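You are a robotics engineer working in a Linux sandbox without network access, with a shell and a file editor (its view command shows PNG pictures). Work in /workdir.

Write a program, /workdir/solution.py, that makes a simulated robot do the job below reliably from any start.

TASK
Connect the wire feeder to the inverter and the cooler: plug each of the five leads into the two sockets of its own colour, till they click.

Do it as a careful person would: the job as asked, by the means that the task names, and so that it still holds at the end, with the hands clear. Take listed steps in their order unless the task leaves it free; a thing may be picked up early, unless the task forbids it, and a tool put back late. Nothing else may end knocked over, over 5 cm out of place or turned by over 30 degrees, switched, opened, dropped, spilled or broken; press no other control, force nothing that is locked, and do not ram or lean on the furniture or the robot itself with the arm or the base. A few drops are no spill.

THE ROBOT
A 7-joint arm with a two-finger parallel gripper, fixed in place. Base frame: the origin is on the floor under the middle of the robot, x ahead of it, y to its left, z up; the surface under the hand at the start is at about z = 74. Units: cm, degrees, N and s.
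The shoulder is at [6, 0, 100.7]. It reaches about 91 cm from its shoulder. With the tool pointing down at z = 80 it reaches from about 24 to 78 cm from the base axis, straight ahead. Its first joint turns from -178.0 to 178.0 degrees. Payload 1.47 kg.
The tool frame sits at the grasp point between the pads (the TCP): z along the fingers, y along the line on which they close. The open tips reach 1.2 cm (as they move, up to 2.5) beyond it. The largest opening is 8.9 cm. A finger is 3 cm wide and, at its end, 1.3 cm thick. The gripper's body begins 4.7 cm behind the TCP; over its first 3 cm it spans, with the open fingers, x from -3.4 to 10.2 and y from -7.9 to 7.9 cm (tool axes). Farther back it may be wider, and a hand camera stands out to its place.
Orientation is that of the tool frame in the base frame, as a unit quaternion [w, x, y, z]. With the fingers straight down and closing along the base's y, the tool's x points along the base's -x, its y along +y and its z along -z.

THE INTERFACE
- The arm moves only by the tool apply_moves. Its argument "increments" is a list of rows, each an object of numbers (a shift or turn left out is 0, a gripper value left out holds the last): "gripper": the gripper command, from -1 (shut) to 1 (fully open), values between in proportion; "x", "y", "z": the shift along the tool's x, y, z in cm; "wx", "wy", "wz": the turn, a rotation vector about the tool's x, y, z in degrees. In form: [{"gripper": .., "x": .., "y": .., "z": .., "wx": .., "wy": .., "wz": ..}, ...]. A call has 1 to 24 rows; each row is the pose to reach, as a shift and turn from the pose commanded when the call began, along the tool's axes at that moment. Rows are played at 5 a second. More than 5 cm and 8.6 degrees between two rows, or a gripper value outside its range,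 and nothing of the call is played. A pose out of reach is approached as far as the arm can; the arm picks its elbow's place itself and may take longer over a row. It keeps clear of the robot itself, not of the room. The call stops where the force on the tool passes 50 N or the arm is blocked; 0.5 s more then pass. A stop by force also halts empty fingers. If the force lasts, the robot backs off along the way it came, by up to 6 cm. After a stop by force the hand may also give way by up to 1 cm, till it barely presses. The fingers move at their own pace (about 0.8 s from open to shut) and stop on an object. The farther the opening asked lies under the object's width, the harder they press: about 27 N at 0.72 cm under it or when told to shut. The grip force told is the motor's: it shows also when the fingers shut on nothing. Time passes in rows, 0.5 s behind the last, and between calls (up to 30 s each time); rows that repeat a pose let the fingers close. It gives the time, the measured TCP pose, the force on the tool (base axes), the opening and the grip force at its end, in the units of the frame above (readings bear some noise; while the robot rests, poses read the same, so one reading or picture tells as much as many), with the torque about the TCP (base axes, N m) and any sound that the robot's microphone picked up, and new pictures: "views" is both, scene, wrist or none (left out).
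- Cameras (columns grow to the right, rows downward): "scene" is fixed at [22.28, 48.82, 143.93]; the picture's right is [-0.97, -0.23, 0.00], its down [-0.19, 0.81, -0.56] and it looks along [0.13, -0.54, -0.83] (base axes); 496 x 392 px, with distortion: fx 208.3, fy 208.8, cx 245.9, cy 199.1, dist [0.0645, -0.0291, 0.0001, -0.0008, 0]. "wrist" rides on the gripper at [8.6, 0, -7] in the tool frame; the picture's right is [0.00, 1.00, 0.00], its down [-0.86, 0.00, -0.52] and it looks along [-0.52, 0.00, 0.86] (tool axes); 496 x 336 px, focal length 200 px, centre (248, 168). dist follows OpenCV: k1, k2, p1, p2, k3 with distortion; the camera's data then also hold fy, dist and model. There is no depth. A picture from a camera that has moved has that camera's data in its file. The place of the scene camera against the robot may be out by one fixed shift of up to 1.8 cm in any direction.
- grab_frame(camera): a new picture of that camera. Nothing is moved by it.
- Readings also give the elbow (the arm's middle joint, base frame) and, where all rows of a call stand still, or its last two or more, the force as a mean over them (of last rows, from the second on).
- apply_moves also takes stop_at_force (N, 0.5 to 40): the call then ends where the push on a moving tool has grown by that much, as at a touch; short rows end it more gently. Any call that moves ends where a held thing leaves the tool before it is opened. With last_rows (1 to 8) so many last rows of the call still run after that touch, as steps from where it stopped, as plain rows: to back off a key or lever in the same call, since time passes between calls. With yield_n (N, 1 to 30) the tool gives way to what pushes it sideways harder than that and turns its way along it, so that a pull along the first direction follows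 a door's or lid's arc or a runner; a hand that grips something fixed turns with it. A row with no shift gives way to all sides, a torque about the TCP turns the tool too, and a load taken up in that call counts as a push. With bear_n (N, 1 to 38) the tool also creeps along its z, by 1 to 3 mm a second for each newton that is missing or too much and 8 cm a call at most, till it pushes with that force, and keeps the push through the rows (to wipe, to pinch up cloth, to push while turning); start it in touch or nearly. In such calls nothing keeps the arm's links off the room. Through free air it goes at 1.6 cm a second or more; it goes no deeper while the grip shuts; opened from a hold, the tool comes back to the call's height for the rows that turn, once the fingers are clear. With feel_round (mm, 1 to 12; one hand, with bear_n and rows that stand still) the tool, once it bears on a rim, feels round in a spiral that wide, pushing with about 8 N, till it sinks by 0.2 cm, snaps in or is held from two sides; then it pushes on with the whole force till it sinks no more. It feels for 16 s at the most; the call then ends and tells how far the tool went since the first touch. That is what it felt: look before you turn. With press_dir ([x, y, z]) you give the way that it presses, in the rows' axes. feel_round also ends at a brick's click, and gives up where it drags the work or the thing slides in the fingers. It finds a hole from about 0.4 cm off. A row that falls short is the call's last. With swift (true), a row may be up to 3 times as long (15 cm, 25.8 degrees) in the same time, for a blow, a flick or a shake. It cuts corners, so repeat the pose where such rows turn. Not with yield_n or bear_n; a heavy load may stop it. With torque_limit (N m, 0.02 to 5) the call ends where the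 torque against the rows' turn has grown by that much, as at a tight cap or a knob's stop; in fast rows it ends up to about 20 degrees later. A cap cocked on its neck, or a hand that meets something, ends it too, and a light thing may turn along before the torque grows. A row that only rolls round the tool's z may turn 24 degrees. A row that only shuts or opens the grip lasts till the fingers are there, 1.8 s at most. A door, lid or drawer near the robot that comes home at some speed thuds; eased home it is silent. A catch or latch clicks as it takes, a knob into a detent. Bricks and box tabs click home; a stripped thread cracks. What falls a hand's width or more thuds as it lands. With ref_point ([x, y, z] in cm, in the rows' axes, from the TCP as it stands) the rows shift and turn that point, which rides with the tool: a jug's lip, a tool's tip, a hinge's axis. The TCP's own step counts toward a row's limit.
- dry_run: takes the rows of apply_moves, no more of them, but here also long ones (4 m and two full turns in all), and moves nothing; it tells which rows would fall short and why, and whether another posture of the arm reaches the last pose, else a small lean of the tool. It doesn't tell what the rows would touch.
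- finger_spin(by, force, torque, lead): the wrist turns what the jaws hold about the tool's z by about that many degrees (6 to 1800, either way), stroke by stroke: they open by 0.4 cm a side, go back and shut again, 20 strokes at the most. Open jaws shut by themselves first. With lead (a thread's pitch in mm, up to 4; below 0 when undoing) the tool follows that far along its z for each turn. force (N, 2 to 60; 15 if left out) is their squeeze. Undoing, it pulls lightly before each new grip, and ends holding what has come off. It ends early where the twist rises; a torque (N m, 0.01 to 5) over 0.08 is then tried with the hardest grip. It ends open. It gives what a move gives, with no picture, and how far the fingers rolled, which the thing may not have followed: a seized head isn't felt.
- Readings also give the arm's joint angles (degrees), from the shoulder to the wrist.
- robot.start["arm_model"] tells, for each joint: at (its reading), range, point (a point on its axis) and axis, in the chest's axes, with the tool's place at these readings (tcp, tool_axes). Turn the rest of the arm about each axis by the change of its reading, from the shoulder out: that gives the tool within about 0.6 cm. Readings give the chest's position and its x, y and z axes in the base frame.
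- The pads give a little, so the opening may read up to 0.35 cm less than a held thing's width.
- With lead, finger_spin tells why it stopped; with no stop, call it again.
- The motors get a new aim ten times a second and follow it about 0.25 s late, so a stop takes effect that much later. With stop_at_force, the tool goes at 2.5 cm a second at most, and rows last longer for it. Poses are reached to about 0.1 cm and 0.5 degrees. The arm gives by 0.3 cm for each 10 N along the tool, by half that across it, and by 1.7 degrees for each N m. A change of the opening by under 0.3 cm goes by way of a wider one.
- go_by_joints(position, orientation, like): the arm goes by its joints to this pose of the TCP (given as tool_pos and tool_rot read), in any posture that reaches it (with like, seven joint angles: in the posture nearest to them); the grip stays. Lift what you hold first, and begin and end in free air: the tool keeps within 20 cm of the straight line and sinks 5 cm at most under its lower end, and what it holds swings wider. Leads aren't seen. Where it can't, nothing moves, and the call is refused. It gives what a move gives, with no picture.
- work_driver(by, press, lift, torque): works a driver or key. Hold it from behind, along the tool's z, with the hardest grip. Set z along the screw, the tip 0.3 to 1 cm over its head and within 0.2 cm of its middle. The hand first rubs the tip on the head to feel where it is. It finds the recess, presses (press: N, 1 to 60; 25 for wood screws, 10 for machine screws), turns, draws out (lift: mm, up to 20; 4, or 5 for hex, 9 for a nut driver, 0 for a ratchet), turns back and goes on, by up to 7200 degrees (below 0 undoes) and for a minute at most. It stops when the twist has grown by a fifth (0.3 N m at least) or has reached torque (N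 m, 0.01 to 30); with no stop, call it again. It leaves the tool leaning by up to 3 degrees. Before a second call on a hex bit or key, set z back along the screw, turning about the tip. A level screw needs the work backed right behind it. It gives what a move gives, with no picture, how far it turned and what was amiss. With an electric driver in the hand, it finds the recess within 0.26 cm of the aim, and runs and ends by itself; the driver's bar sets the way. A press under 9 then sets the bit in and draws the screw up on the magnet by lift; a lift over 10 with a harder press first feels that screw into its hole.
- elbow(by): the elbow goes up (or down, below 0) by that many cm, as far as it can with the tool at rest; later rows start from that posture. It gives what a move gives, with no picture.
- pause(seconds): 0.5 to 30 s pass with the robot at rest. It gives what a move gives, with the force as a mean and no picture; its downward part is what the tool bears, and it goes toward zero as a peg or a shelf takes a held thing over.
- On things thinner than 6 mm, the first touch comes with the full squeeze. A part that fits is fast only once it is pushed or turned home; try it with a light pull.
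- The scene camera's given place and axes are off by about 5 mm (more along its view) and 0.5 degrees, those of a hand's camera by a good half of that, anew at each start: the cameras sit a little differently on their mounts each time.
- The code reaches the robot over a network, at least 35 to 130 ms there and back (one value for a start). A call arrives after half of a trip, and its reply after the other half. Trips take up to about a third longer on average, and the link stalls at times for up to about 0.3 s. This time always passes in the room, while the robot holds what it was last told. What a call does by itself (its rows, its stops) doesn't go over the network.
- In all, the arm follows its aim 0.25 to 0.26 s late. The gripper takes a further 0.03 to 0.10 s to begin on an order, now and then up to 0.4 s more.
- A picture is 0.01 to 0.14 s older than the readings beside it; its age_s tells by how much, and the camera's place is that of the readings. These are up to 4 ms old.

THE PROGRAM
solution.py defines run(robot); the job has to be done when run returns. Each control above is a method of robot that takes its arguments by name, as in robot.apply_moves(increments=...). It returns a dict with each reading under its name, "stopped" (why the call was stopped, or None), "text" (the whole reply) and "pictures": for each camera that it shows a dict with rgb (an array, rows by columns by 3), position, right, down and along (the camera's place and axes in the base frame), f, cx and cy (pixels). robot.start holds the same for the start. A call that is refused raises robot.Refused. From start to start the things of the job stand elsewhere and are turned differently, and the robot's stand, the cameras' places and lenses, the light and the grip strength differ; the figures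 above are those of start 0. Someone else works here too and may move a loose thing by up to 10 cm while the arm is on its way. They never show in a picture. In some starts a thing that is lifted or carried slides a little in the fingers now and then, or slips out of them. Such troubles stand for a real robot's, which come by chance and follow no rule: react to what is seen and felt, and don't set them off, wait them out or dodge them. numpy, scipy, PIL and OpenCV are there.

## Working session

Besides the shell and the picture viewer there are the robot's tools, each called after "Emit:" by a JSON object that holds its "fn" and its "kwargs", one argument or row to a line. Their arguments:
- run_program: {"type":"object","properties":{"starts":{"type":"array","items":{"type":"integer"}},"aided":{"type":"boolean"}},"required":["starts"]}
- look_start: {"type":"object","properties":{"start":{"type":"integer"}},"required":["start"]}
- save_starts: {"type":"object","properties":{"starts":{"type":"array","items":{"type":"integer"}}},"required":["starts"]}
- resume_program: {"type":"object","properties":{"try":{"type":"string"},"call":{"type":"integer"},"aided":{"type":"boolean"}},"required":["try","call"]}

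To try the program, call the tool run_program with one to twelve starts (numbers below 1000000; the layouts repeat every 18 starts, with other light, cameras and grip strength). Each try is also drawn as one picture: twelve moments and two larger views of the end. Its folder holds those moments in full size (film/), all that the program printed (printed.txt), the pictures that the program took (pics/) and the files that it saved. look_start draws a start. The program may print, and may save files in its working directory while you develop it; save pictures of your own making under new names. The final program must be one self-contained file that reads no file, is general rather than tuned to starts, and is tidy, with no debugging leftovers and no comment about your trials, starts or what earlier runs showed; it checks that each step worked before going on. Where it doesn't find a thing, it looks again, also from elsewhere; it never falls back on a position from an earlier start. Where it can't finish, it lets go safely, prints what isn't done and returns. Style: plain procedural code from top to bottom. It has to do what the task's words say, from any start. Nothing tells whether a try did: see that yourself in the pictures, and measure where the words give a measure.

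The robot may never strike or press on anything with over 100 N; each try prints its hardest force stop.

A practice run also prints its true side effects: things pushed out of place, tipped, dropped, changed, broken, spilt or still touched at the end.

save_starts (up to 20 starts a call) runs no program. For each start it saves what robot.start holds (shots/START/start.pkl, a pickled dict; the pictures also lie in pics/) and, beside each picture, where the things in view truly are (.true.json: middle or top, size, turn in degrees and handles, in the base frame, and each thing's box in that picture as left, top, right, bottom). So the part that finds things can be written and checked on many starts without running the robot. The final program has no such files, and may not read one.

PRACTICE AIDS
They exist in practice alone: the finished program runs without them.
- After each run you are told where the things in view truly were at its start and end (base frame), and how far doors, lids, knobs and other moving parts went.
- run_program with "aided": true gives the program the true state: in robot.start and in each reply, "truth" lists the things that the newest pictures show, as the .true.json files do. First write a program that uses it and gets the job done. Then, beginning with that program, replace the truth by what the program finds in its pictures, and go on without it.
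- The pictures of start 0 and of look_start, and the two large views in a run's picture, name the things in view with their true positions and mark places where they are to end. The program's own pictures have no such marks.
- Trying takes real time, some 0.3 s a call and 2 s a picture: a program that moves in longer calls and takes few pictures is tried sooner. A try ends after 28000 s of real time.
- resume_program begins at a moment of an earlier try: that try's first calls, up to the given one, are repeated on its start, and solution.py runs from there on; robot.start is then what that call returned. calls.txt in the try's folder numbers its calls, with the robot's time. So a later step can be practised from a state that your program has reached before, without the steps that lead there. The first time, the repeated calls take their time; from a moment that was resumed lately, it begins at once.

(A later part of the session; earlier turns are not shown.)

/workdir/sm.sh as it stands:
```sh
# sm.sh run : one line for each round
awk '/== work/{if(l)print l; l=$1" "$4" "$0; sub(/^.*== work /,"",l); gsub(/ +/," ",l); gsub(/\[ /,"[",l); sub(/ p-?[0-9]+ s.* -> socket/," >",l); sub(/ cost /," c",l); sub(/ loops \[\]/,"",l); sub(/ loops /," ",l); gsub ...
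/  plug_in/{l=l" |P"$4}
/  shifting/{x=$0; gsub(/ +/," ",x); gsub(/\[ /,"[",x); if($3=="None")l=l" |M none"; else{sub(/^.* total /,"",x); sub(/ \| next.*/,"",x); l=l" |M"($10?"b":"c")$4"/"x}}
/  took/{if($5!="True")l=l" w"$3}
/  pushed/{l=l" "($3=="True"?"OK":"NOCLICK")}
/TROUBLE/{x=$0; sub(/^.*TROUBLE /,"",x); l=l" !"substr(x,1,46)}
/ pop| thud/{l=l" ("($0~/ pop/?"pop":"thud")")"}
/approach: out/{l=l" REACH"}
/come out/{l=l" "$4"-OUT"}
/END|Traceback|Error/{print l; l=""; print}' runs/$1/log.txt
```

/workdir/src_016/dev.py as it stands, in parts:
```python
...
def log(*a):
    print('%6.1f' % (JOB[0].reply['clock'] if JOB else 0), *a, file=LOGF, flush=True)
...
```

```bash
cd /workdir && for s in 0 1 2 3 4 5; do echo "--- $s"; sh sm.sh 016_start$s; done
```

```text
--- 0
50 yellow [-24. 17.1 0.9] y-17 > 4 c1.3 [black]  |Mb0.1/1.4 to [-27. 21.6 0.9] y0
130 black [-14. 13.7 1.1] y-15 > 0 c0.0  |P0.0 !it slipped out of the fingers
202 black [-14.4 13.4 1.1] y-14 > 0 c0.0  |P0.0 OK
291 black [-13.9 13.7 1.1] y-62 > 3 c0.4  |P0.6 OK
385 red [-0.6 6.3 0.8] y-21 > 7 c12.0 [green, yellow]  |Mb1.4/2.9 to [8.3 10.8 0.8] y0
460 green [14.2 14.7 0.8] y6 > 2 c9.7  |P1.5 OK
541 blue [25.7 12. 0.8] y-10 > 6 c0.0  |P0.0 OK
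617 blue [21.8 12.8 0.8] y-61 > 8 c1.7  |P1.7 OK
691 red [0.7 10.5 0.8] y-18 > 7 c39.8 [green, yellow]  |Mc4.4/7.2 to [3.9 23.2 0.8] y-18 w0.65
761 green [-0.3 25. 1.2] y-101 > 5 c14.0  |Mb3.4/8.0 to [2.7 20.4 0.8] y-87
849 green [1.1 19.4 1. ] y-86 > 5 c2.2  |P1.2 OK
935 yellow [-27.9 19.9 1. ] y-1 > 4 c18.3  |Mc3.1/4.4 to [-24.5 23.6 0.9] y-2 w0.84
1012 yellow [-24. 23.1 0.9] y-12 > 4 c7.9  |P1.1 OK
1107 yellow [-25.8 17.8 1. ] y81 > 1 c16.0 TRAP |Mc4.5/11.9 to [-18.7 23.1 0.9] y81 w0.5
1172 yellow [-18.4 22.7 1. ] y92 > 1 c1.8  |P2.0 OK
1251 red [-3.9 22. 0.8] y31 > 9 c22.6 TRAP |Mc3.6/5.0 to [1. 23.3 0.8] y30 w0.63
1308 red [1.1 23.2 0.8] y28 > 9 c6.3  |P0.0 OK
1387 red [9.7 17.1 0.8] y78 > 7 c16.0 TRAP |Mc4.8/14.1 to [20.6 17.9 0.8] y78 w0.56
1448 red [19.1 4.7 0.9] y16 > 7 c16.0  |Mc4.2/8.6 to [14.8 7.3 0.9] y17 w0.62
1510 red [17.9 5.5 0.9] y20 > 7 c10.2  |P7.3 !no grip: the fingers stopped 3.3 cm short and 
1569 red [18.1 5.3 0.9] y19 > 7 c16.0  |Mc4.1/8.1 to [13.8 8. 0.9] y19 w0.63
1630 red [18.4 5.2 0.9] y17 > 7 c16.0  |Mc4.1/8.2 to [14.1 7.7 0.9] y18 w0.6
1690 red [20.1 4.3 0.8] y10 > 7 c16.0 TRAP |Mc3.8/11.4 to [21.1 17.4 0.8] y10 w0.64
1763 red [33.3 16.6 0.9] y-84 > 7 c3.1  |P3.1 OK
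1856.5 END plugged [0, 1, 2, 3, 4, 5, 6, 7, 8, 9]
--- 1
50 green [2.8 8.2 0.8] y8 > 2 c2.2 [black, blue, red, yellow]  |Mb0.0/0.5 to [-0.2 6.7 0.8] y0
117 green [6.8 6.7 0.8] y-0 > 5 c5.8 [black, blue, red, yellow]  |Mb0.0/1.6 to [3.8 15.7 0.8] y0
189 blue [18. 8.1 0.8] y-15 > 6 c0.0  |P0.0 OK
268 blue [19.8 10.2 0.9] y-49 > 8 c0.1  |P0.0 OK
353 black [-14.6 16.8 1.1] y21 > 0 c16.0 [yellow] TRAP |Mc3.4/6.6 to [-17.7 23. 1.1] y21 w0.71
425 black [-9.3 17.6 1.1] y16 > 3 c6.1 [yellow]  |Mb0.0/0.6 to [-10.8 22.2 1.1] y0
494 yellow [-10. 4.7 0.9] y11 > 4 c0.0  |P0.0 OK
563 yellow [-14.8 3.5 1. ] y32 > 1 c5.3  |P1.3 OK
636 black [-15.3 22. 1.1] y-4 > 0 c6.6  |P0.5 OK
727 black [-10.8 18.2 1.2] y-78 > 3 c16.0  |Mb8.3/16.6 to [-6.3 18.2 1.1] y-79 w2.28
810 black [-9.5 16.1 1.2] y-76 > 3 c5.9  |P1.3 OK
914 green [2.5 14.9 0.8] y-10 > 2 c12.0  |Mc3.2/3.6 to [-0. 16.7 0.8] y-10 w1.01
997 green [-0.3 16.6 0.8] y-4 > 2 c0.6  |P0.6 OK
1086 red [-13.8 18.9 1.1] y-106 > 7 c39.8 [green] TRAP |Mc6.6/42.8 to [-20.6 24.8 1.1] y-106 w0.58
1164 green [-8.1 6.3 0.9] y-34 > 5 c16.0 TRAP |Mc9.0/31.2 to [-5.1 10.3 0.9] y-34 w0.63
1266 green [-13.9 5. 0.9] y-15 > 5 c16.0 TRAP |Mc6.8/38.0 to [-18.1 7.7 0.9] y-15 w0.63
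1360 green [-15.5 5. 0.9] y-4 > 5 c16.0 TRAP |Mb2.3/36.2 to [-16.8 7.7 0.9] y-4
1425 green [-16.7 5. 0.9] y-4 > 5 c16.0 TRAP |Mc3.7/34.4 to [-17.9 7.7 0.9] y-4 w0.59
1490 green [-17.4 5.3 0.9] y-5 > 5 c16.0 TRAP |Mc4.0/38.2 to [-18.7 8.1 0.9] y-5 w0.61
1578 green [-17.5 6. 0.9] y-7 > 5 c16.0 TRAP |Mb3.6/37.3 to [-17.6 9. 0.9] y-7
1635 green [-14.9 7.8 0.9] y-24 > 5 c16.0 TRAP |Mb4.1/44.0 to [-18.2 7.5 0.9] y-24
1725 green [-17.8 6.8 0.9] y-30 > 5 c16.0 TRAP |Mb9.8/46.6 to [-18.4 11.8 0.9] y-30 !no grip: the fingers stopped 3.3 cm short and 
1799 green [-17.8 6.7 0.9] y-29 > 5 c16.0 TRAP |Mb18.8/64.1 to [-18. 9.8 0.9] y-29 !no grip: the fingers stopped 2.9 cm short and 
1872 green [-17.8 6.6 0.9] y-29 > 5 c16.0 TRAP |Mc21.6/66.2 to [-9.3 16.5 0.9] y-29 !no grip: the fingers stopped 2.5 cm short and 
1947 green [-17.9 6.6 0.8] y-28 > 5 c16.0 TRAP |Mb23.3/67.7 to [-18.1 9.7 0.8] y-28 !no grip: the fingers stopped 3.4 cm short and 
2034 green [-17.9 6.6 0.8] y-27 > 5 c16.0 TRAP |Mc22.0/61.0 to [-9.4 16.4 0.8] y-28 !no grip: the fingers stopped 0.9 cm short and 
2110 green [-18.1 6.4 0.8] y-25 > 5 c16.0 TRAP |M none !the hand can't get at it
2134 green [-18.2 6.4 0.8] y-24 > 5 c16.0 TRAP |P24.9 !no grip: the fingers stopped 1.6 cm short and 
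2207 green [-18.2 6.4 0.8] y-24 > 5 c16.0 TRAP |P25.5 (pop) !no grip: the fingers stopped 0.9 cm short and  green-OUT
2348 red [-20. 26.9 0.9] y-90 > 9 c23.3  |Mb0.0/10.5 to [-18.5 23.9 0.8] y-65
2430 red [-18.4 23.9 0.9] y-69 > 9 c23.3  |Mb0.0/7.4 to [-0.4 14.9 0.8] y-44
2510 red [-1.7 15.2 0.8] y-28 > 9 c11.5  |P0.0 OK
2586 red [14.8 6.3 0.9] y28 > 7 c4.0  |P0.0 OK
2651 green [-22.3 7. 0.9] y41 > 5 c16.0 TRAP |P10.6 w1.72 !the grip is poor
2721 green [-20.5 3.3 1. ] y13 > 5 c16.0 TRAP |P6.0 OK green-OUT
2810 green [-6.3 7.9 0.8] y48 > 2 c16.0 TRAP |Mb0.9/9.3 to [-5.9 16.8 0.8] y48
2870 green [-5.5 6.7 0.8] y44 > 2 c16.0 TRAP |Mb1.7/9.7 to [-5.6 15.8 0.8] y44
2935 green [-6.3 8.1 0.8] y53 > 2 c16.0 TRAP |Mb0.8/8.1 to [-5.4 15. 0.8] y53
2993 green [-6.6 8.6 0.8] y56 > 2 c16.0 TRAP |Mb0.8/8.4 to [-5.3 15.4 0.8] y56
3065 green [-6.5 8.5 0.8] y55 > 2 c16.0 TRAP |Mb0.8/8.3 to [-5.3 15.3 0.8] y55
3113.2 END plugged [0, 1, 3, 4, 5, 6, 7, 8, 9]
--- 2
51 black [-14. 5.9 1.1] y26 > 0 c5.8 [yellow]  |Mb1.4/4.2 to [-30.5 7.5 1.1] y1
119 yellow [-18.1 13.8 1. ] y-6 > 4 c16.0 [black] TRAP |Mc4.5/27.5 to [-30. 19.3 1. ] y-7 w0.57
202 black [-30.2 7.1 1.1] y5 > 0 c0.0  |P0.0 OK
291 black [-16.8 9.4 1.1] y-48 > 3 c1.2  |P1.2 OK
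378 red [-4. 12. 0.8] y-20 > 7 c12.0 [blue, green, yellow]  |Mb0.0/1.6 to [-5.5 21.1 0.8] y0
441 green [8.6 5.6 0.8] y-20 > 2 c0.4  |P0.4 OK
522 green [-4.5 11.1 0.8] y-54 > 5 c3.4  |P3.3 OK
602 blue [22.9 6.1 0.8] y-4 > 6 c0.0  |P0.0 OK
672 blue [20.1 10. 0.9] y-49 > 8 c0.0  |P0.2 OK
748 red [-2.6 20.7 0.9] y18 > 9 c18.8  |Mc3.5/4.2 to [-0.8 23.1 0.8] y17 w0.65
802 red [-0.6 22.9 0.8] y15 > 9 c7.1  |P2.1 OK
873 red [9.1 16.1 0.9] y74 > 7 c16.0 TRAP |Mc4.9/15.0 to [22.1 17.6 0.9] y74 w0.74
942 red [24.6 4.6 0.9] y-4 > 7 c10.2  |Mc4.2/8.2 to [32.4 9.1 0.9] y-3 w0.63
1013 red [29.5 6.5 0.9] y-21 > 7 c12.0  |Mc4.4/7.3 to [32.7 10.4 0.9] y-21 w0.62
1081 red [32.6 8. 0.9] y-31 > 7 c0.0  |P0.0 OK
1153 yellow [-25.7 20.7 1. ] y-20 > 4 c23.0 TRAP |Mc4.0/9.5 to [-33.9 24.5 0.9] y-20 w0.83
1220 yellow [-33.9 24.2 1. ] y-22 > 4 c16.5  |M none !the hand can't get at it
1244 yellow [-33.8 24.2 1.1] y-21 > 4 c15.9  |M none !the hand can't get at it
1268 yellow [-33.8 24.2 1.1] y-21 > 4 c22.6 TRAP |M none !the hand can't get at it
1297 yellow [-33.9 24.2 1. ] y-21 > 4 c16.3  |M none !the hand can't get at it
1320 yellow [-33.8 24.2 1. ] y-22 > 4 c20.3  |P18.1 OK
1411 yellow [-25.1 16.8 1. ] y77 > 1 c16.0 TRAP |Mc5.5/12.2 to [-16.4 23.4 0.9] y77 w0.55
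1465 yellow [-16.6 25. 0.9] y104 > 1 c1.0  |P1.5 OK
1534.3 END plugged [0, 1, 2, 3, 4, 5, 6, 7, 8, 9]
--- 3
39 yellow [-22.5 14.8 0.9] y3 > 4 c0.0 [black]  |Mb0.0/2.3 to [-24. 22.3 0.9] y0
121 black [-15.9 11.7 1.1] y-15 > 0 c0.0  |P0.5 OK
218 yellow [-26.8 19. 1. ] y7 > 4 c16.0 [black] TRAP |Mc3.4/17.7 to [-19.7 24.5 0.9] y6 w0.54
304 black [-13.8 11.9 1.1] y-58 > 3 c0.7  |P0.7 OK
408 red [-1.8 13.9 0.8] y-7 > 7 c12.0 [blue, green, yellow]  |Mb0.0/0.3 to [-1.8 18.4 0.8] y0
476 green [11.6 20.5 0.8] y37 > 2 c5.0  |P1.1 OK
554 green [4.9 13.6 0.8] y-65 > 5 c16.0 [blue, red, yellow]  |Mc6.5/30.0 to [2.4 9.3 0.8] y-65 w0.65
631 blue [10.1 10.5 0.8] y-81 > 6 c6.3  |P2.3 OK
716 blue [17.5 19.4 0.8] y-86 > 8 c12.0  |Mb0.0/2.7 to [14.5 10.4 0.8] y-42
792 blue [15.3 10. 0.8] y-50 > 8 c0.9  |P0.8 OK
856 red [-9.9 15.3 0.8] y28 > 9 c23.5 [green]  |Mc3.7/5.6 to [-6.3 21.3 0.8] y28 w0.61
914 green [11.5 17.4 1. ] y-90 > 5 c16.0 TRAP |Mc4.3/10.2 to [-0.6 12.4 1.1] y-90 w0.62
976 green [-3.1 7.6 0.9] y-41 > 5 c1.5  |P1.5 OK
1064 yellow [-16.8 24.6 0.9] y-24 > 4 c8.3  |P1.1 OK
1150 yellow [-25.3 18.1 1. ] y79 > 1 c16.0 TRAP |Mc4.4/10.6 to [-18.4 23.7 0.9] y78 w0.53
1217 yellow [-17.9 25.2 1. ] y102 > 1 c1.3  |P1.8 OK
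1287 red [-6.2 20.2 0.8] y26 > 9 c10.1  |Mc3.5/4.4 to [-4. 22.3 0.8] y26 w0.6
1347 red [-3.9 22.1 0.8] y23 > 9 c6.6  |P1.6 OK
1425 red [8.7 17.3 0.9] y67 > 7 c16.0 TRAP |Mc4.5/12.3 to [19.3 20.3 0.9] y66 !no grip: the fingers stopped 0.6 cm short and 
1483 red [9.5 14.9 1. ] y70 > 7 c10.4  |P6.9 OK
1559.9 END plugged [0, 1, 2, 3, 4, 5, 6, 7, 8, 9]
--- 4
41 yellow [-27.2 15.8 1. ] y-20 > 4 c16.0 [black, blue, red] TRAP |Mc3.4/10.2 to [-31.7 21.2 0.9] y-20 w0.51
117 black [-16.6 9.4 1.1] y-32 > 0 c0.0  |P0.0 OK
207 black [-15. 12.5 1.1] y-60 > 3 c1.6  |P1.6 OK
298 green [12.6 15.1 0.8] y-16 > 2 c15.1 [blue, red, yellow]  |Mb0.3/1.8 to [9.6 24.2 0.8] y0
364 green [16.3 21.1 0.8] y5 > 5 c29.9 [blue, red, yellow] TRAP |Mb1.3/21.5 to [29.1 24.5 0.8] y5
430 blue [22.2 12.5 0.8] y16 > 6 c0.0  |P0.1 OK
507 blue [21.5 12.2 0.9] y-57 > 8 c0.0  |P0.0 REACH |Mb0.0/1.6 to [20. 9.2 0.8] y-46
586 blue [20. 9.2 0.9] y-46 > 8 c0.0  |P0.0 OK
661 red [0.3 5.3 0.8] y19 > 9 c5.3  |P0.0 OK
737 red [11.3 11. 0.8] y54 > 7 c4.0  |P0.0 OK
805 green [16.5 27.9 0.8] y28 > 2 c0.1  |P0.1 OK
888 green [-2.9 14.5 0.8] y-69 > 5 c5.1  |P5.1 OK
967 yellow [-31.5 21. 1. ] y-22 > 4 c16.4  |Mc6.5/17.0 to [-34.8 24.9 0.9] y-20 w0.9
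1042 yellow [-34.5 24.7 1. ] y-23 > 4 c13.3  |M none !the hand can't get at it
1067 yellow [-34.4 24.6 1. ] y-22 > 4 c13.9  |M none !the hand can't get at it
1091 yellow [-34.4 24.6 1. ] y-23 > 4 c13.9  |P10.2 OK
1183 yellow [-24.8 16.3 0.9] y76 > 1 c16.0 TRAP |Mc4.9/12.5 to [-14.9 24.6 0.9] y76 w0.54
1252 yellow [-14.7 25.6 0.9] y99 > 1 c1.1  |Mc4.8/14.4 to [-10.1 23.9 0.9] y99 w0.5
1331 yellow [-12.4 24.2 0.9] y100 > 1 c1.2  |P1.2 OK
1401.1 END plugged [0, 1, 2, 3, 4, 5, 6, 7, 8, 9]
--- 5
38 yellow [-31.9 4.9 1. ] y15 > 4 c0.0 [black]  |Mb1.5/4.4 to [-32. 15.4 0.9] y0
120 black [-17.1 14.6 1.1] y-19 > 0 c0.0  |P0.0 OK
208 black [-13.9 14.7 1.1] y-69 > 3 c1.2  |P1.2 OK
299 red [-0.5 12.4 0.8] y20 > 7 c11.9 [blue, green, yellow]  |Mb0.0/0.1 to [1. 15.4 0.8] y0
356 green [13.1 12. 0.8] y19 > 2 c0.9  |P1.3 OK
435 blue [14. 16.7 0.8] y-36 > 8 c4.0  |P0.0 OK
502 green [3. 7. 0.8] y-48 > 5 c5.6 [blue, red, yellow]  |Mb1.3/5.2 to [-0. 8.6 0.8] y-47
574 blue [4.9 11.5 0.9] y57 > 6 c0.0  |P0.0 OK
637 red [-12. 12.6 0.9] y37 > 9 c23.7 [green] TRAP |Mc3.9/6.8 to [-5.1 21.2 0.9] y37 w0.64
702 green [-2.1 10.6 0.8] y-56 > 5 c2.8  |P2.8 OK
782 yellow [-31.8 15.3 0.9] y-2 > 4 c4.5  |P1.4 OK
855 yellow [-24.8 14.9 0.9] y69 > 1 c16.0  |Mc4.9/10.9 to [-17.1 22.9 1. ] y68 w0.5
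922 yellow [-15.7 23.3 1. ] y94 > 1 c1.8  |P1.4 OK
993 red [-4.9 19.5 0.9] y34 > 9 c23.0  |Mc3.7/5.2 to [-0.8 22.5 0.9] y34 w0.62
1045 red [-0.8 22.3 0.8] y33 > 9 c6.8  |P3.6 OK
1129 red [9.5 17. 0.9] y77 > 7 c16.0 TRAP |Mc5.0/16.2 to [22.5 17.5 0.8] y77 w0.63
1202 red [28.5 4.9 0.9] y-18 > 7 c12.0  |Mc4.3/9.1 to [32.3 8.2 0.8] y-17 w0.6
1278 red [27.2 5.1 0.8] y-10 > 7 c12.0  |Mc4.1/10.9 to [32.6 9.7 0.8] y-9 w0.62
1360 red [34. 8.3 0.9] y-36 > 7 c0.0  |P0.0 OK
1447.2 END plugged [0, 1, 2, 3, 4, 5, 6, 7, 8, 9]
```

```bash
cd /workdir && for s in 7 9 11 14 16 17; do echo "--- $s"; sh sm.sh 016_start$s; done
```

```text
--- 7
46 yellow [-26.9 12.9 0.9] y-10 > 4 c6.3 [black]  |Mb0.7/3.0 to [-15. 20.3 0.9] y0 w1.84
142 black [-19.1 6.1 1.1] y-32 > 0 c0.0  |P0.0 OK
237 black [-15.8 9.6 1.1] y-49 > 3 c0.8  |P1.0 OK
330 red [-3.4 7.1 0.8] y2 > 7 c16.0 [blue, green, yellow]  |Mb0.0/2.6 to [-7.9 22.2 0.8] y0
403 red [-8.9 21.2 0.8] y34 > 7 c16.0 [blue, green, yellow]  |Mb0.0/0.3 to [-5.8 21.3 0.8] y8
458 red [-6.7 19.5 0.8] y25 > 7 c16.0 [blue, green, yellow]  |Mb0.0/0.0 to [-6.6 22.6 0.8] y0
525 green [7.2 15.5 0.9] y-21 > 2 c0.5  |P0.1 OK
616 blue [25.8 6.8 0.8] y8 > 6 c0.0  |P0.0 OK
689 blue [20.5 10.1 0.8] y-50 > 8 c0.0  |P0.0 OK
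762 red [-11.2 15.7 1.1] y40 > 9 c14.7  |P3.8 OK
837 green [-10. 4.5 0.9] y-21 > 5 c16.0  |Mc17.1/22.0 to [-3.3 10.5 0.9] y-22 w0.65
911 green [-9.8 4.5 0.9] y-21 > 5 c16.0  |Mc11.8/15.7 to [-5.9 7.6 0.9] y-21 w0.65
981 green [-5.1 13. 0.8] y-60 > 5 c2.0  |P1.6 OK
1064 red [18.1 2.9 0.9] y10 > 7 c16.0  |Mc4.4/8.6 to [12.6 7.2 0.9] y10 !no grip: the fingers stopped 0.4 cm short and 
1118 red [18.1 2.9 0.9] y11 > 7 c16.0  |Mc4.3/9.2 to [13.7 10.7 0.9] y11 w0.64
1180 red [25. 5.2 0.8] y-15 > 7 c5.6  |P6.6 !no grip: the fingers stopped 1.9 cm short and 
1240 red [25.9 5.3 0.8] y163 > 7 c12.0  |Mc4.2/8.0 to [32.3 8.3 0.8] y-15 w0.62
1299 red [25.9 4.5 0.8] y-17 > 7 c12.0  |Mc4.2/9.2 to [32.6 10.6 0.8] y-17 w0.72
1372 red [31.1 7. 0.8] y-30 > 7 c1.6  |P2.8 OK
1447 yellow [-28.7 18.4 1. ] y9 > 1 c15.9  |P0.1 OK
1524 yellow [-12.4 11.4 1. ] y-51 > 4 c16.0 TRAP |Mc4.8/42.2 to [-21.2 9.7 1. ] y-50 w0.47
1598 yellow [-10.3 12.8 0.9] y-62 > 4 c7.0  |P3.2 OK
1688.5 END plugged [0, 1, 2, 3, 4, 5, 6, 7, 8, 9]
--- 9
39 yellow [-19.9 13.5 0.9] y-15 > 1 c16.0 [black]  |Mc4.0/6.1 to [-26.9 22.1 0.9] y-14 w0.64
127 black [-14.9 5.7 1.1] y-24 > 0 c0.0  |P0.0 OK
218 yellow [-22.5 21.3 0.9] y-0 > 4 c16.0 [black] TRAP |Mc3.1/6.2 to [-32.9 25. 0.9] y-1 w0.87
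299 black [-19.3 6.2 1.1] y-31 > 3 c0.7  |P0.7 OK
390 blue [25. 11.8 0.8] y10 > 6 c0.0 [green, red, yellow]  |Mb0.1/0.8 to [26.6 17.8 0.8] y0
449 green [18.2 14.5 1.1] y-52 > 2 c16.0 [red, yellow] TRAP |Mc4.6/7.5 to [10.2 18.6 1.1] y-51 w0.68
513 red [2.6 4.3 0.8] y11 > 9 c4.0  |P0.0 OK
582 red [6.8 11.7 1. ] y52 > 7 c0.3  |P0.3 OK
652 yellow [-32.2 24.4 0.9] y-10 > 4 c12.0  |Mc3.7/71.1 to [-35.3 24.8 0.9] y-10 w0.51
723 green [11.4 18.7 0.8] y-56 > 2 c12.0  |Mc4.3/7.3 to [2.9 21.8 0.8] y-56 w0.63
796 blue [26.5 17.5 0.8] y2 > 6 c7.7  |P0.2 OK
871 blue [22.5 13.9 0.9] y-65 > 8 c12.9  |Mc4.6/8.8 to [19. 10.3 0.9] y-65 w0.93
951 blue [18.5 9.5 0.9] y-46 > 8 c4.0  |P0.0 OK
1018 green [2.8 21.5 1. ] y-52 > 2 c16.0 TRAP |Mc4.6/7.5 to [-6.3 21.1 1.1] y-52 w0.6
1092 green [-6.2 21.5 1.1] y-56 > 2 c16.0 TRAP |Mc4.3/7.3 to [-14.6 24.5 1.1] y-56 w0.6
1174 yellow [-33.8 25.1 0.9] y-20 > 4 c18.5  |M none !the hand can't get at it
1200 green [-16.9 23. 1. ] y-18 > 5 c21.1  |Mb8.7/10.5 to [-7.9 17.1 0.8] y23
1274 green [-14.5 20.5 0.9] y26 > 2 c2.6  |P3.6 OK
1344 green [-5.4 11.4 0.9] y-53 > 5 c2.2  |P1.7 OK
1423 yellow [-33.8 25.1 0.9] y-20 > 4 c18.5  |M none !the hand can't get at it
1446 yellow [-33.8 25.1 0.9] y-19 > 4 c18.5  |M none !the hand can't get at it
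1470 yellow [-33.8 25.1 0.9] y-20 > 4 c18.5  |M none !the hand can't get at it
1496 yellow [-33.8 25. 0.9] y-20 > 4 c18.5  |M none !the hand can't get at it
1522 yellow [-33.8 25. 1.1] y-19 > 4 c18.5  |M none !the hand can't get at it
1548 yellow [-33.8 25.1 0.9] y-20 > 4 c17.9  |M none !the hand can't get at it
1574 yellow [-33.8 25.1 0.9] y-20 > 4 c17.7  |M none !the hand can't get at it
1598 yellow [-33.8 25. 0.9] y-19 > 4 c18.0  |M none !the hand can't get at it
1625 yellow [-33.8 25.1 0.9] y-20 > 4 c18.0  |M none !the hand can't get at it
1649 yellow [-33.8 25.1 0.9] y-20 > 4 c18.5  |M none !the hand can't get at it
1676 yellow [-33.8 25. 0.9] y-20 > 4 c18.5  |P22.2 OK
1769 yellow [-24.8 17.3 0.9] y77 > 1 c16.0 TRAP |Mc4.6/10.6 to [-17.8 23. 1. ] y76 w0.52
1832 yellow [-18.4 21.6 1. ] y89 > 1 c16.0 TRAP |P1.5 OK
1901.1 END plugged [0, 1, 2, 3, 4, 5, 6, 7, 8, 9]
--- 11
39 yellow [-25.9 13.6 0.9] y-2 > 4 c0.6 [black]  |Mb0.1/1.4 to [-25.9 21.1 0.9] y0
121 black [-13.5 5.1 1.1] y-6 > 0 c0.0  |P0.0 OK
211 black [-15.9 9.9 1.1] y-43 > 3 c0.2  |P0.5 OK
308 red [-0.9 15.5 0.8] y5 > 7 c11.9 [blue, green, yellow]  |Mb0.0/0.0 to [-0.9 18.5 0.8] y0
372 green [13.3 6.3 0.8] y9 > 2 c1.6  |P1.6 OK
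451 red [-5.1 19.4 0.8] y23 > 7 c12.0 [blue, green, yellow]  |Mb0.0/0.1 to [-3.6 22.4 0.8] y0
509 green [-5.5 11.2 0.8] y-54 > 5 c1.1  |P0.8 OK
590 blue [24.8 6.9 0.9] y7 > 6 c0.0  |P0.0 OK
663 blue [20. 10.2 0.8] y-50 > 8 c1.2  |P1.2 OK
727 red [0.6 20.9 0.8] y10 > 9 c6.7  |P0.0 OK
799 red [9.5 15.7 0.9] y73 > 7 c16.0 TRAP |Mc4.9/15.0 to [22.4 17.4 0.8] y73 w0.75
870 red [26.6 5. 0.8] y-12 > 7 c1.4  |Mc4.3/9.3 to [32. 9.5 0.8] y-12 w0.66
955 red [28.1 5.4 0.9] y-16 > 7 c6.6  |Mc4.2/12.1 to [31.8 8.8 0.8] y-15 w0.6
1025 red [26.7 5.4 0.8] y-9 > 7 c3.1  |Mc5.3/10.4 to [32.3 9.7 0.8] y-9 w0.66 (pop) red-OUT
1102 red [32. 9.6 0.8] y-10 > 7 c3.6  |P5.8 w1.68 !the grip is poor
1176 yellow [-27.5 19.1 1. ] y-2 > 4 c12.2  |P2.3 OK
1266 yellow [-25.2 16.2 0.9] y76 > 1 c16.0 TRAP |Mc4.6/14.4 to [-15.4 24.7 0.9] y75 w0.62
1347 yellow [-15.4 30. 0.9] y120 > 1 c3.7  |P4.8 OK
1431 red [25.9 13.9 0.8] y-0 > 7 c15.8  |P0.2 OK
1498 red [18.9 13.3 3.1] y-120 > 9 c12.0  |Mb2.2/13.7 to [24.9 14.7 0.8] y-139
1578 red [24.8 14.3 1.2] y-101 > 9 c6.2  |P6.2 OK
1661.7 END plugged [0, 1, 2, 3, 4, 5, 6, 7, 8, 9]
--- 14
52 black [-13.8 14.9 1.2] y39 > 3 c1.2 [yellow]  |Mb3.9/5.9 to [-9.3 20.9 1.1] y13
127 black [-15.7 21.1 1.1] y13 > 0 c16.0 [yellow] TRAP |Mb2.2/4.2 to [-20.2 21.1 1.1] y0
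210 yellow [-22. 6.4 0.9] y23 > 4 c4.0  |P0.0 (thud) !it slipped out of the fingers
278 yellow [-20.6 5.2 1. ] y16 > 4 c4.0  |P0.0 OK
353 black [-12.8 17.6 1.1] y-19 > 0 c16.0 [yellow] TRAP |Mb2.2/3.4 to [-20.3 22.2 1.1] y0
442 yellow [-25.8 7. 1. ] y52 > 1 c0.9  |P0.9 OK
519 black [-20.4 21.9 1.1] y5 > 0 c7.3  |P0.5 OK
605 black [-13.5 18.4 1.2] y-82 > 3 c16.0 TRAP |Mc4.4/11.4 to [-20.9 23.6 1.2] y-81 w0.71
683 black [-19. 25.6 1.2] y-107 > 3 c1.2  |P1.2 OK
772 red [-1.8 13. 0.8] y-20 > 7 c12.0 [blue, green]  |Mb0.0/1.1 to [-4.8 20.5 0.8] y0
834 green [7.1 16. 0.8] y-22 > 2 c0.7  |P0.6 OK
921 blue [21.5 12.9 0.8] y13 > 6 c0.0  |P0.0 OK
994 blue [20.7 11.3 0.9] y-54 > 8 c0.0  |P0.0 OK
1068 red [-5.2 19.3 0.8] y21 > 9 c23.0 [green]  |Mc3.6/5.1 to [-0.4 24.6 0.8] y21 w0.57
1128 green [0.6 22.9 1.2] y-95 > 5 c11.3  |Mc4.7/12.3 to [-4.5 18.1 1.2] y-96 w0.6
1201 green [-5.6 11.8 0.9] y-54 > 5 c9.0  |P7.6 w1.78 !the grip is poor
1290 green [-1.8 11.1 0.8] y-58 > 5 c2.9  |P2.8 OK
1365 red [-2.9 23.2 0.8] y27 > 9 c14.0  |Mc3.6/4.7 to [-0.1 24.1 0.8] y27 w0.59
1424 red [0. 23.8 0.8] y24 > 9 c6.2  |P0.0 OK
1511 red [9.7 16.5 0.9] y76 > 7 c16.0 TRAP |Mc4.9/15.6 to [22.7 17.6 0.9] y76 w0.57
1586 red [27.2 4.9 0.8] y-12 > 7 c12.0  |Mc4.3/7.8 to [32.7 9.2 0.8] y-11 w0.64
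1677 red [30.2 6.5 0.8] y-22 > 7 c5.4  |P7.9 !no grip: the fingers stopped 2.1 cm short and 
1746 red [31. 6.8 0.8] y-25 > 7 c1.7  |P1.5 OK
1828.4 END plugged [0, 1, 2, 3, 4, 5, 6, 7, 8, 9]
--- 16
46 black [-14. 18.4 1.2] y14 > 0 c12.0 [yellow]  |Mb4.4/7.4 to [-6.5 16.9 1.1] y0
126 black [-12.6 20.5 1.2] y53 > 3 c12.2 [yellow]  |Mb0.0/5.0 to [-15.6 11.5 1.1] y28
197 yellow [-28.2 8.7 1. ] y17 > 4 c0.4 [black]  |Mb0.0/3.1 to [-35.7 16.2 0.9] y0
281 black [-9.9 10.4 1.2] y-17 > 0 c0.0  |P0.0 OK
375 black [-17.2 9.1 1.2] y-46 > 3 c0.3  |P0.3 OK
455 red [-0.7 12.2 0.8] y-11 > 7 c12.0 [blue, green, yellow]  |Mb0.0/0.7 to [-0.7 16.7 0.8] y0
519 green [14.2 5.4 0.9] y-35 > 2 c0.0  |P0.0 OK
606 blue [25.9 11.5 0.8] y27 > 6 c0.4  |P0.0 OK
677 blue [20.3 10.8 0.8] y-52 > 8 c0.4  |P0.4 OK
740 red [-5. 15.7 0.9] y33 > 9 c23.4 [green, yellow] TRAP |Mc4.0/5.9 to [0.8 19.6 0.9] y33 w0.62
797 green [2.5 19.9 1.2] y-87 > 5 c5.8  |Mb1.9/6.0 to [2.4 15.3 0.8] y-77
873 green [1.6 14.5 1. ] y-72 > 5 c1.3  |P1.3 OK
949 yellow [-35.7 16.1 2.7] y4 > 4 c10.5  |Mc9.9/27.4 to [-32.5 23.6 1. ] y-23 w0.54
1009 red [-1.9 18.7 0.8] y42 > 9 c16.4  |P6.7 NOCLICK !it doesn't click
1158 yellow [-30.1 22.9 0.9] y-8 > 4 c18.5  |Mc4.7/19.7 to [-25.6 25. 0.9] y-6 w0.55
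1227 yellow [-25.4 25. 0.9] y-5 > 4 c7.7  |P2.3 OK
1312 yellow [-24.7 19.4 1. ] y86 > 1 c16.0 TRAP |Mc4.5/11.8 to [-16.9 23.9 0.9] y86 w0.51
1371 yellow [-17.7 23.5 0.9] y100 > 1 c2.5  |P2.4 OK
1440 red [2.6 17. 1.2] y19 > 9 c19.5  |Mc3.8/5.2 to [1.2 19.7 1.2] y19 w0.6
1491 red [1.3 19.7 1. ] y16 > 9 c23.1  |Mc3.9/5.2 to [7.4 23.1 1. ] y16 w0.58
1543 red [7. 23.4 1. ] y18 > 9 c18.6  |Mc4.8/6.2 to [14. 23.8 1. ] y18 w0.62
1601 red [14.3 23. 0.8] y14 > 9 c9.7  |P4.3 OK
1669 red [10.1 17.6 0.8] y79 > 7 c16.0 TRAP |Mc4.9/14.6 to [21.1 17.9 0.8] y79 w0.57
1730 red [19.7 4.4 0.9] y13 > 7 c16.0  |Mc4.2/8.5 to [13.5 7.7 0.9] y14 w0.64
1794 red [20.7 3.8 0.8] y5 > 7 c16.0 TRAP |Mc5.4/13.0 to [21. 16.5 0.8] y6 w0.63
1849 red [31.5 13.4 0.8] y-83 > 7 c3.9  |P3.1 OK
1941.6 END plugged [0, 1, 2, 3, 4, 5, 6, 7, 8, 9]
--- 17
40 blue [21.4 19. 0.8] y20 > 6 c0.1 [black, green, red, yellow]  |Mb0.0/0.0 to [21.4 22.1 0.8] y0
105 green [12.7 7.4 0.8] y-15 > 5 c12.0 [black, red, yellow]  |Mb0.0/1.0 to [8.2 13.4 0.8] y0
176 red [-1. 10.9 0.8] y-12 > 9 c1.0  |P0.0 OK
252 red [3.1 13.9 1. ] y73 > 7 c10.5  |P0.1 OK
332 black [-17.7 15.5 1.2] y3 > 0 c16.0 [yellow]  |Mb2.4/4.0 to [-25.2 23. 1.1] y0
420 yellow [-27.1 16.9 0.9] y-29 > 4 c2.1  |P2.4 OK
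512 black [-16.4 18.2 1.1] y-42 > 0 c16.0 [yellow] TRAP |Mc4.0/6.2 to [-22.7 21.2 1.1] y-42 w0.71
596 yellow [-30.7 19. 1.3] y91 > 1 c2.5  |P3.2 OK
667 black [-17.8 23.9 1.2] y-40 > 3 c0.5  |P6.5 OK
755 black [-22.1 5.8 1.3] y29 > 0 c16.0 TRAP |Mb2.9/27.2 to [-15.3 7.8 1.2] y28
824 black [-17.7 3. 1.2] y7 > 0 c16.0 TRAP |Mb1.5/25.1 to [-16.9 9.9 1.2] y6
888 black [-20.7 4.9 1.2] y24 > 0 c16.0 TRAP |Mb1.4/25.3 to [-17.3 8.6 1.2] y23
951 black [-20.6 3. 1.2] y19 > 0 c16.0 TRAP |Mb1.8/25.4 to [-16.2 8.5 1.2] y19 w2.37
1017 black [-19.3 4.1 1.2] y18 > 0 c16.0 TRAP |Mb1.4/25.5 to [-17.8 8.8 1.2] y17
1085 black [-21.4 2.9 1.2] y20 > 0 c16.0 TRAP |P0.6 OK
1168 green [7. 12.9 0.8] y-21 > 2 c13.6  |Mc3.4/4.2 to [5. 15.1 0.8] y-21 w0.59
1237 green [4.9 15.1 0.8] y-20 > 2 c0.1  |P0.1 OK
1324 green [-3.5 13.9 0.8] y-66 > 5 c1.7  |P1.3 OK
1403 blue [21.3 22.1 0.8] y2 > 6 c6.8  |P0.0 OK
1473 blue [22.1 15.7 0.9] y-71 > 8 c16.0  |Mc5.2/13.9 to [19.4 11.5 0.9] y-72 w0.62
1552 blue [15.7 3.8 0.9] y-20 > 8 c5.7  |P3.0 OK
1620.9 END plugged [0, 1, 2, 3, 4, 5, 6, 7, 8, 9]
```

```bash
cd /workdir && cat tl.py | head -40; export OMP_NUM_THREADS=1; python3 tl.py 016_start1 914 997 1086 1164 1266 1360 1725 2348 2651 2721 2810 3065
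```

```text
# tl.py run t... -> top views of the last survey scene at or before each time
from off import *
from multiprocessing import Pool
def one(a):
    run,t=a; S=dump(run)['scenes']; k=[i for i,e in enumerate(S) if len(e['colours'])==5 and e['clock']<=t+1][-1]
    job,views,cols,T=get_scene(run,k); sc=read_scene(job,views,COLOURS); im=top(job,sc,6)[:,30:]
    im=np.ascontiguousarray(im); cv2.putText(im,'%s:%d t%d'%(run[4:],k,t),(5,198),0,.4,(255,255,255),1); return im
A=[]
for a in sys.argv[1:]:
    if 'start' in a: run=a
    else: A.append((run,int(a)))
cv2.imwrite('tmp/a.png',grid(Pool(2).map(one,A,1),3))
```

View /workdir/tmp/a.png

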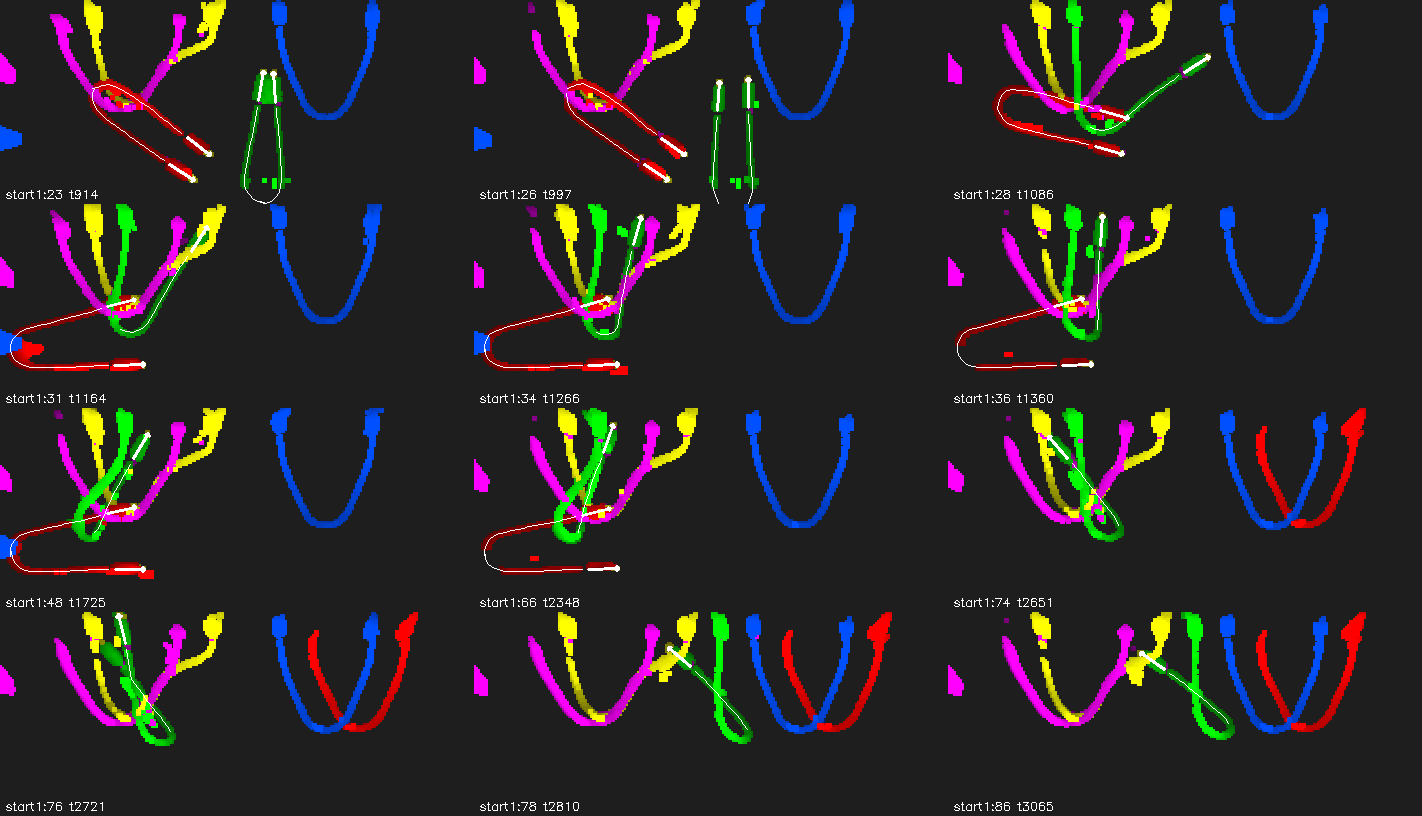

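```bash
cd /workdir && cat off.py && cat > an.py <<'EOF'
# anchored moves: start, target, result relative to the anchor (mirrored so that the free socket is on the right)
import re,glob,sys
import numpy as np, cv2
SO=[("black", -31.0), ("yellow", -25.5), ("green", -20.0),("black", -11.0), ("yellow", -5.5), ("green", 0.0), ("blue", 5.5), ("red", 11.0),("blue", 21.2), ("red", 26.7)]
rows=[]; land=[]
for f in sorted(glob.glob('runs/01[346]_start*/log.txt')+glob.glob('runs/01[789]_start*/log.txt')):
    pl=[];cur=None;last={}
    for l in open(f):
        m=re.search(r'plugged \[(.*)\]',l)
        if m: pl=[int(x) for x in m.group(1).split(',') if x.strip()]
        m=re.search(r'== work (\w+) \[(.*?)\] y(-?\d+).*socket (\d)',l)
        if m:
            c=m.group(1);p=np.array(m.group(2).split(),float);y=int(m.group(3));so=int(m.group(4))
            a=[k for k in pl if SO[k][0]==c]
            cur=None
            if a:
                h=np.sign(so-a[0]); rel=lambda p,y,a=a,h=h:(h*(p[0]-SO[a[0]][1]),p[1],-h*y)
                cur=dict(c=c,a=a[0],s=rel(p,y),rel=rel,f=f[5:-8],t=float(l.split()[0]))
                if c in last and last[c]['a']==a[0]:
                    if 'to' in last[c] and not last[c].get('bad'): rows.append((last[c],cur['s'],cur['t']))
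                else: land.append(cur)
                last[c]=cur
            else: last.pop(c,None)
        m=re.search(r'shifting.*body (\d).*back (\S+).* to \[(.*?)\] y(-?\d+)',l)
        if m and cur: cur['to']=cur['rel'](np.array(m.group(3).split(),float),int(m.group(4))); cur['body']=m.group(1); cur['back']=m.group(2)
        if 'TROUBLE' in l and cur: cur['bad']=1
COL=dict(black=(255,0,255),yellow=(0,255,255),green=(0,255,0),blue=(255,128,0),red=(0,0,255))
ims=[]
for cs in (['yellow'],['black'],['green','blue','red']):
    im=np.full((480,560,3),30,np.uint8); P=lambda p:(int(14*(p[0]+10)),int(14*p[1]))
    for v in range(-10,31,5): cv2.line(im,P((v,0)),P((v,35)),(70,70,70)); cv2.putText(im,str(v),P((v,34)),0,.4,(200,200,200)); cv2.line(im,P((-10,v)),P((30,v)),(70,70,70))
    for r,e,t in rows:
        if r['c'] in cs and t-r['t']<130:
            cv2.arrowedLine(im,P(r['to']),P(e),COL[r['c']],1,tipLength=.1); cv2.circle(im,P(r['to']),3,(255,255,255),-1 if r['body']=='1' else 1)
    for r in land:
        if r['c'] in cs: cv2.drawMarker(im,P(r['s']),COL[r['c']],cv2.MARKER_TILTED_CROSS,6)
    ims.append(im)
cv2.imwrite('tmp/a.png',np.hstack(ims))
EOF
python3 an.py
```

```text
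import pickle,glob,time,sys
for f in sorted(glob.glob('/workdir/src/[a-z]_*.py')): exec(compile(open(f).read(),f,'exec'))
np.set_printoptions(precision=2, suppress=True, linewidth=200)
def load(e):
    job=SimpleNamespace(**e['job']); views=[]
    for v in e['views']:
        v=SimpleNamespace(**v); mount_camera(v,job.mount); colour_maps(v); views.append(v)
    return job,views
PAL={'black':(255,0,255),'yellow':(0,255,255),'green':(0,255,0),'blue':(255,80,0),'red':(0,0,255)}
def paint(v):
    o=sum(v.maps[c][...,None]*np.array(PAL[c]) for c in PAL)
    return np.clip(o,0,255).astype(np.uint8)
def grid(ims,cols):
    while len(ims)%cols: ims.append(ims[0]*0)
    return np.vstack([np.hstack(ims[r:r+cols]) for r in range(0,len(ims),cols)])
LP=np.array([(40,40,40),(255,0,255),(0,255,255),(0,255,0),(255,80,0),(0,0,255),(110,60,110),(150,150,150)],np.uint8)
_D={}
def dump(run):
    if run not in _D: _D.clear(); _D[run]=pickle.load(open(glob.glob(f'/workdir/runs/{run}/dump.pkl')[0],'rb'))
    return _D[run]
def get_view(run,n,job):
    v=SimpleNamespace(**dump(run)['views'][n]); v.rgb=cv2.imdecode(v.png,1); mount_camera(v,job.mount); colour_maps(v); return v
def get_scene(run,k):
    e=dump(run)['scenes'][k]; job=SimpleNamespace(**e['job'])
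    views=[get_view(run,n,job) for n in e['views']]
    for k in ('setbacks','put_off','moves'):
        if not isinstance(getattr(job,k,None),Counter): setattr(job,k,Counter())
    if job.table_end>45: measure_table(job,views)
    for v in views: label_view(job,v)
    T=list({(t['name'],tuple(t['centre'])):t for v in views for t in (v.truth or []) if 'plug' in t['name']}.values())
    return job,views,e['colours'],T
def bright(v): return np.ascontiguousarray(np.clip(v.image**0.8*200,0,255).astype(np.uint8)[...,::-1])
def top(job,sc,K=12):
    im=np.full((34*K,84*K,3),30,np.uint8)
    def px(p):
        s,o,h=bench_coords(job,np.asarray(p)); return np.stack([(s+46)*K,o*K],-1).astype(np.int32)
    h=sc.matter[:,2]-job.origin[2]
    for i in np.argsort(h):
        p=px(sc.matter[i]); cv2.rectangle(im,tuple(p-2),tuple(p+2),tuple(int(x*(0.35+0.65*min(h[i]/5,1))) for x in LP[sc.labels[i]]),-1)
    for ps in sc.plugs.values():
        for p in ps:
            cv2.arrowedLine(im,tuple(px(p.centre-1.9*p.direction)),tuple(px(p.centre+3*p.direction)),(255,255,255),2); cv2.polylines(im,[px(p.cable)],False,(255,255,255),1)
    return im
def mark(job,v,sc):
    im=bright(v)
    for ps in sc.plugs.values():
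        for p in ps:
            q=project(v,np.array([p.centre-1.9*p.direction,p.centre+3*p.direction]))[0].astype(int)
            cv2.arrowedLine(im,tuple(q[0]),tuple(q[1]),(255,255,255),1,tipLength=.2)
    return im
```

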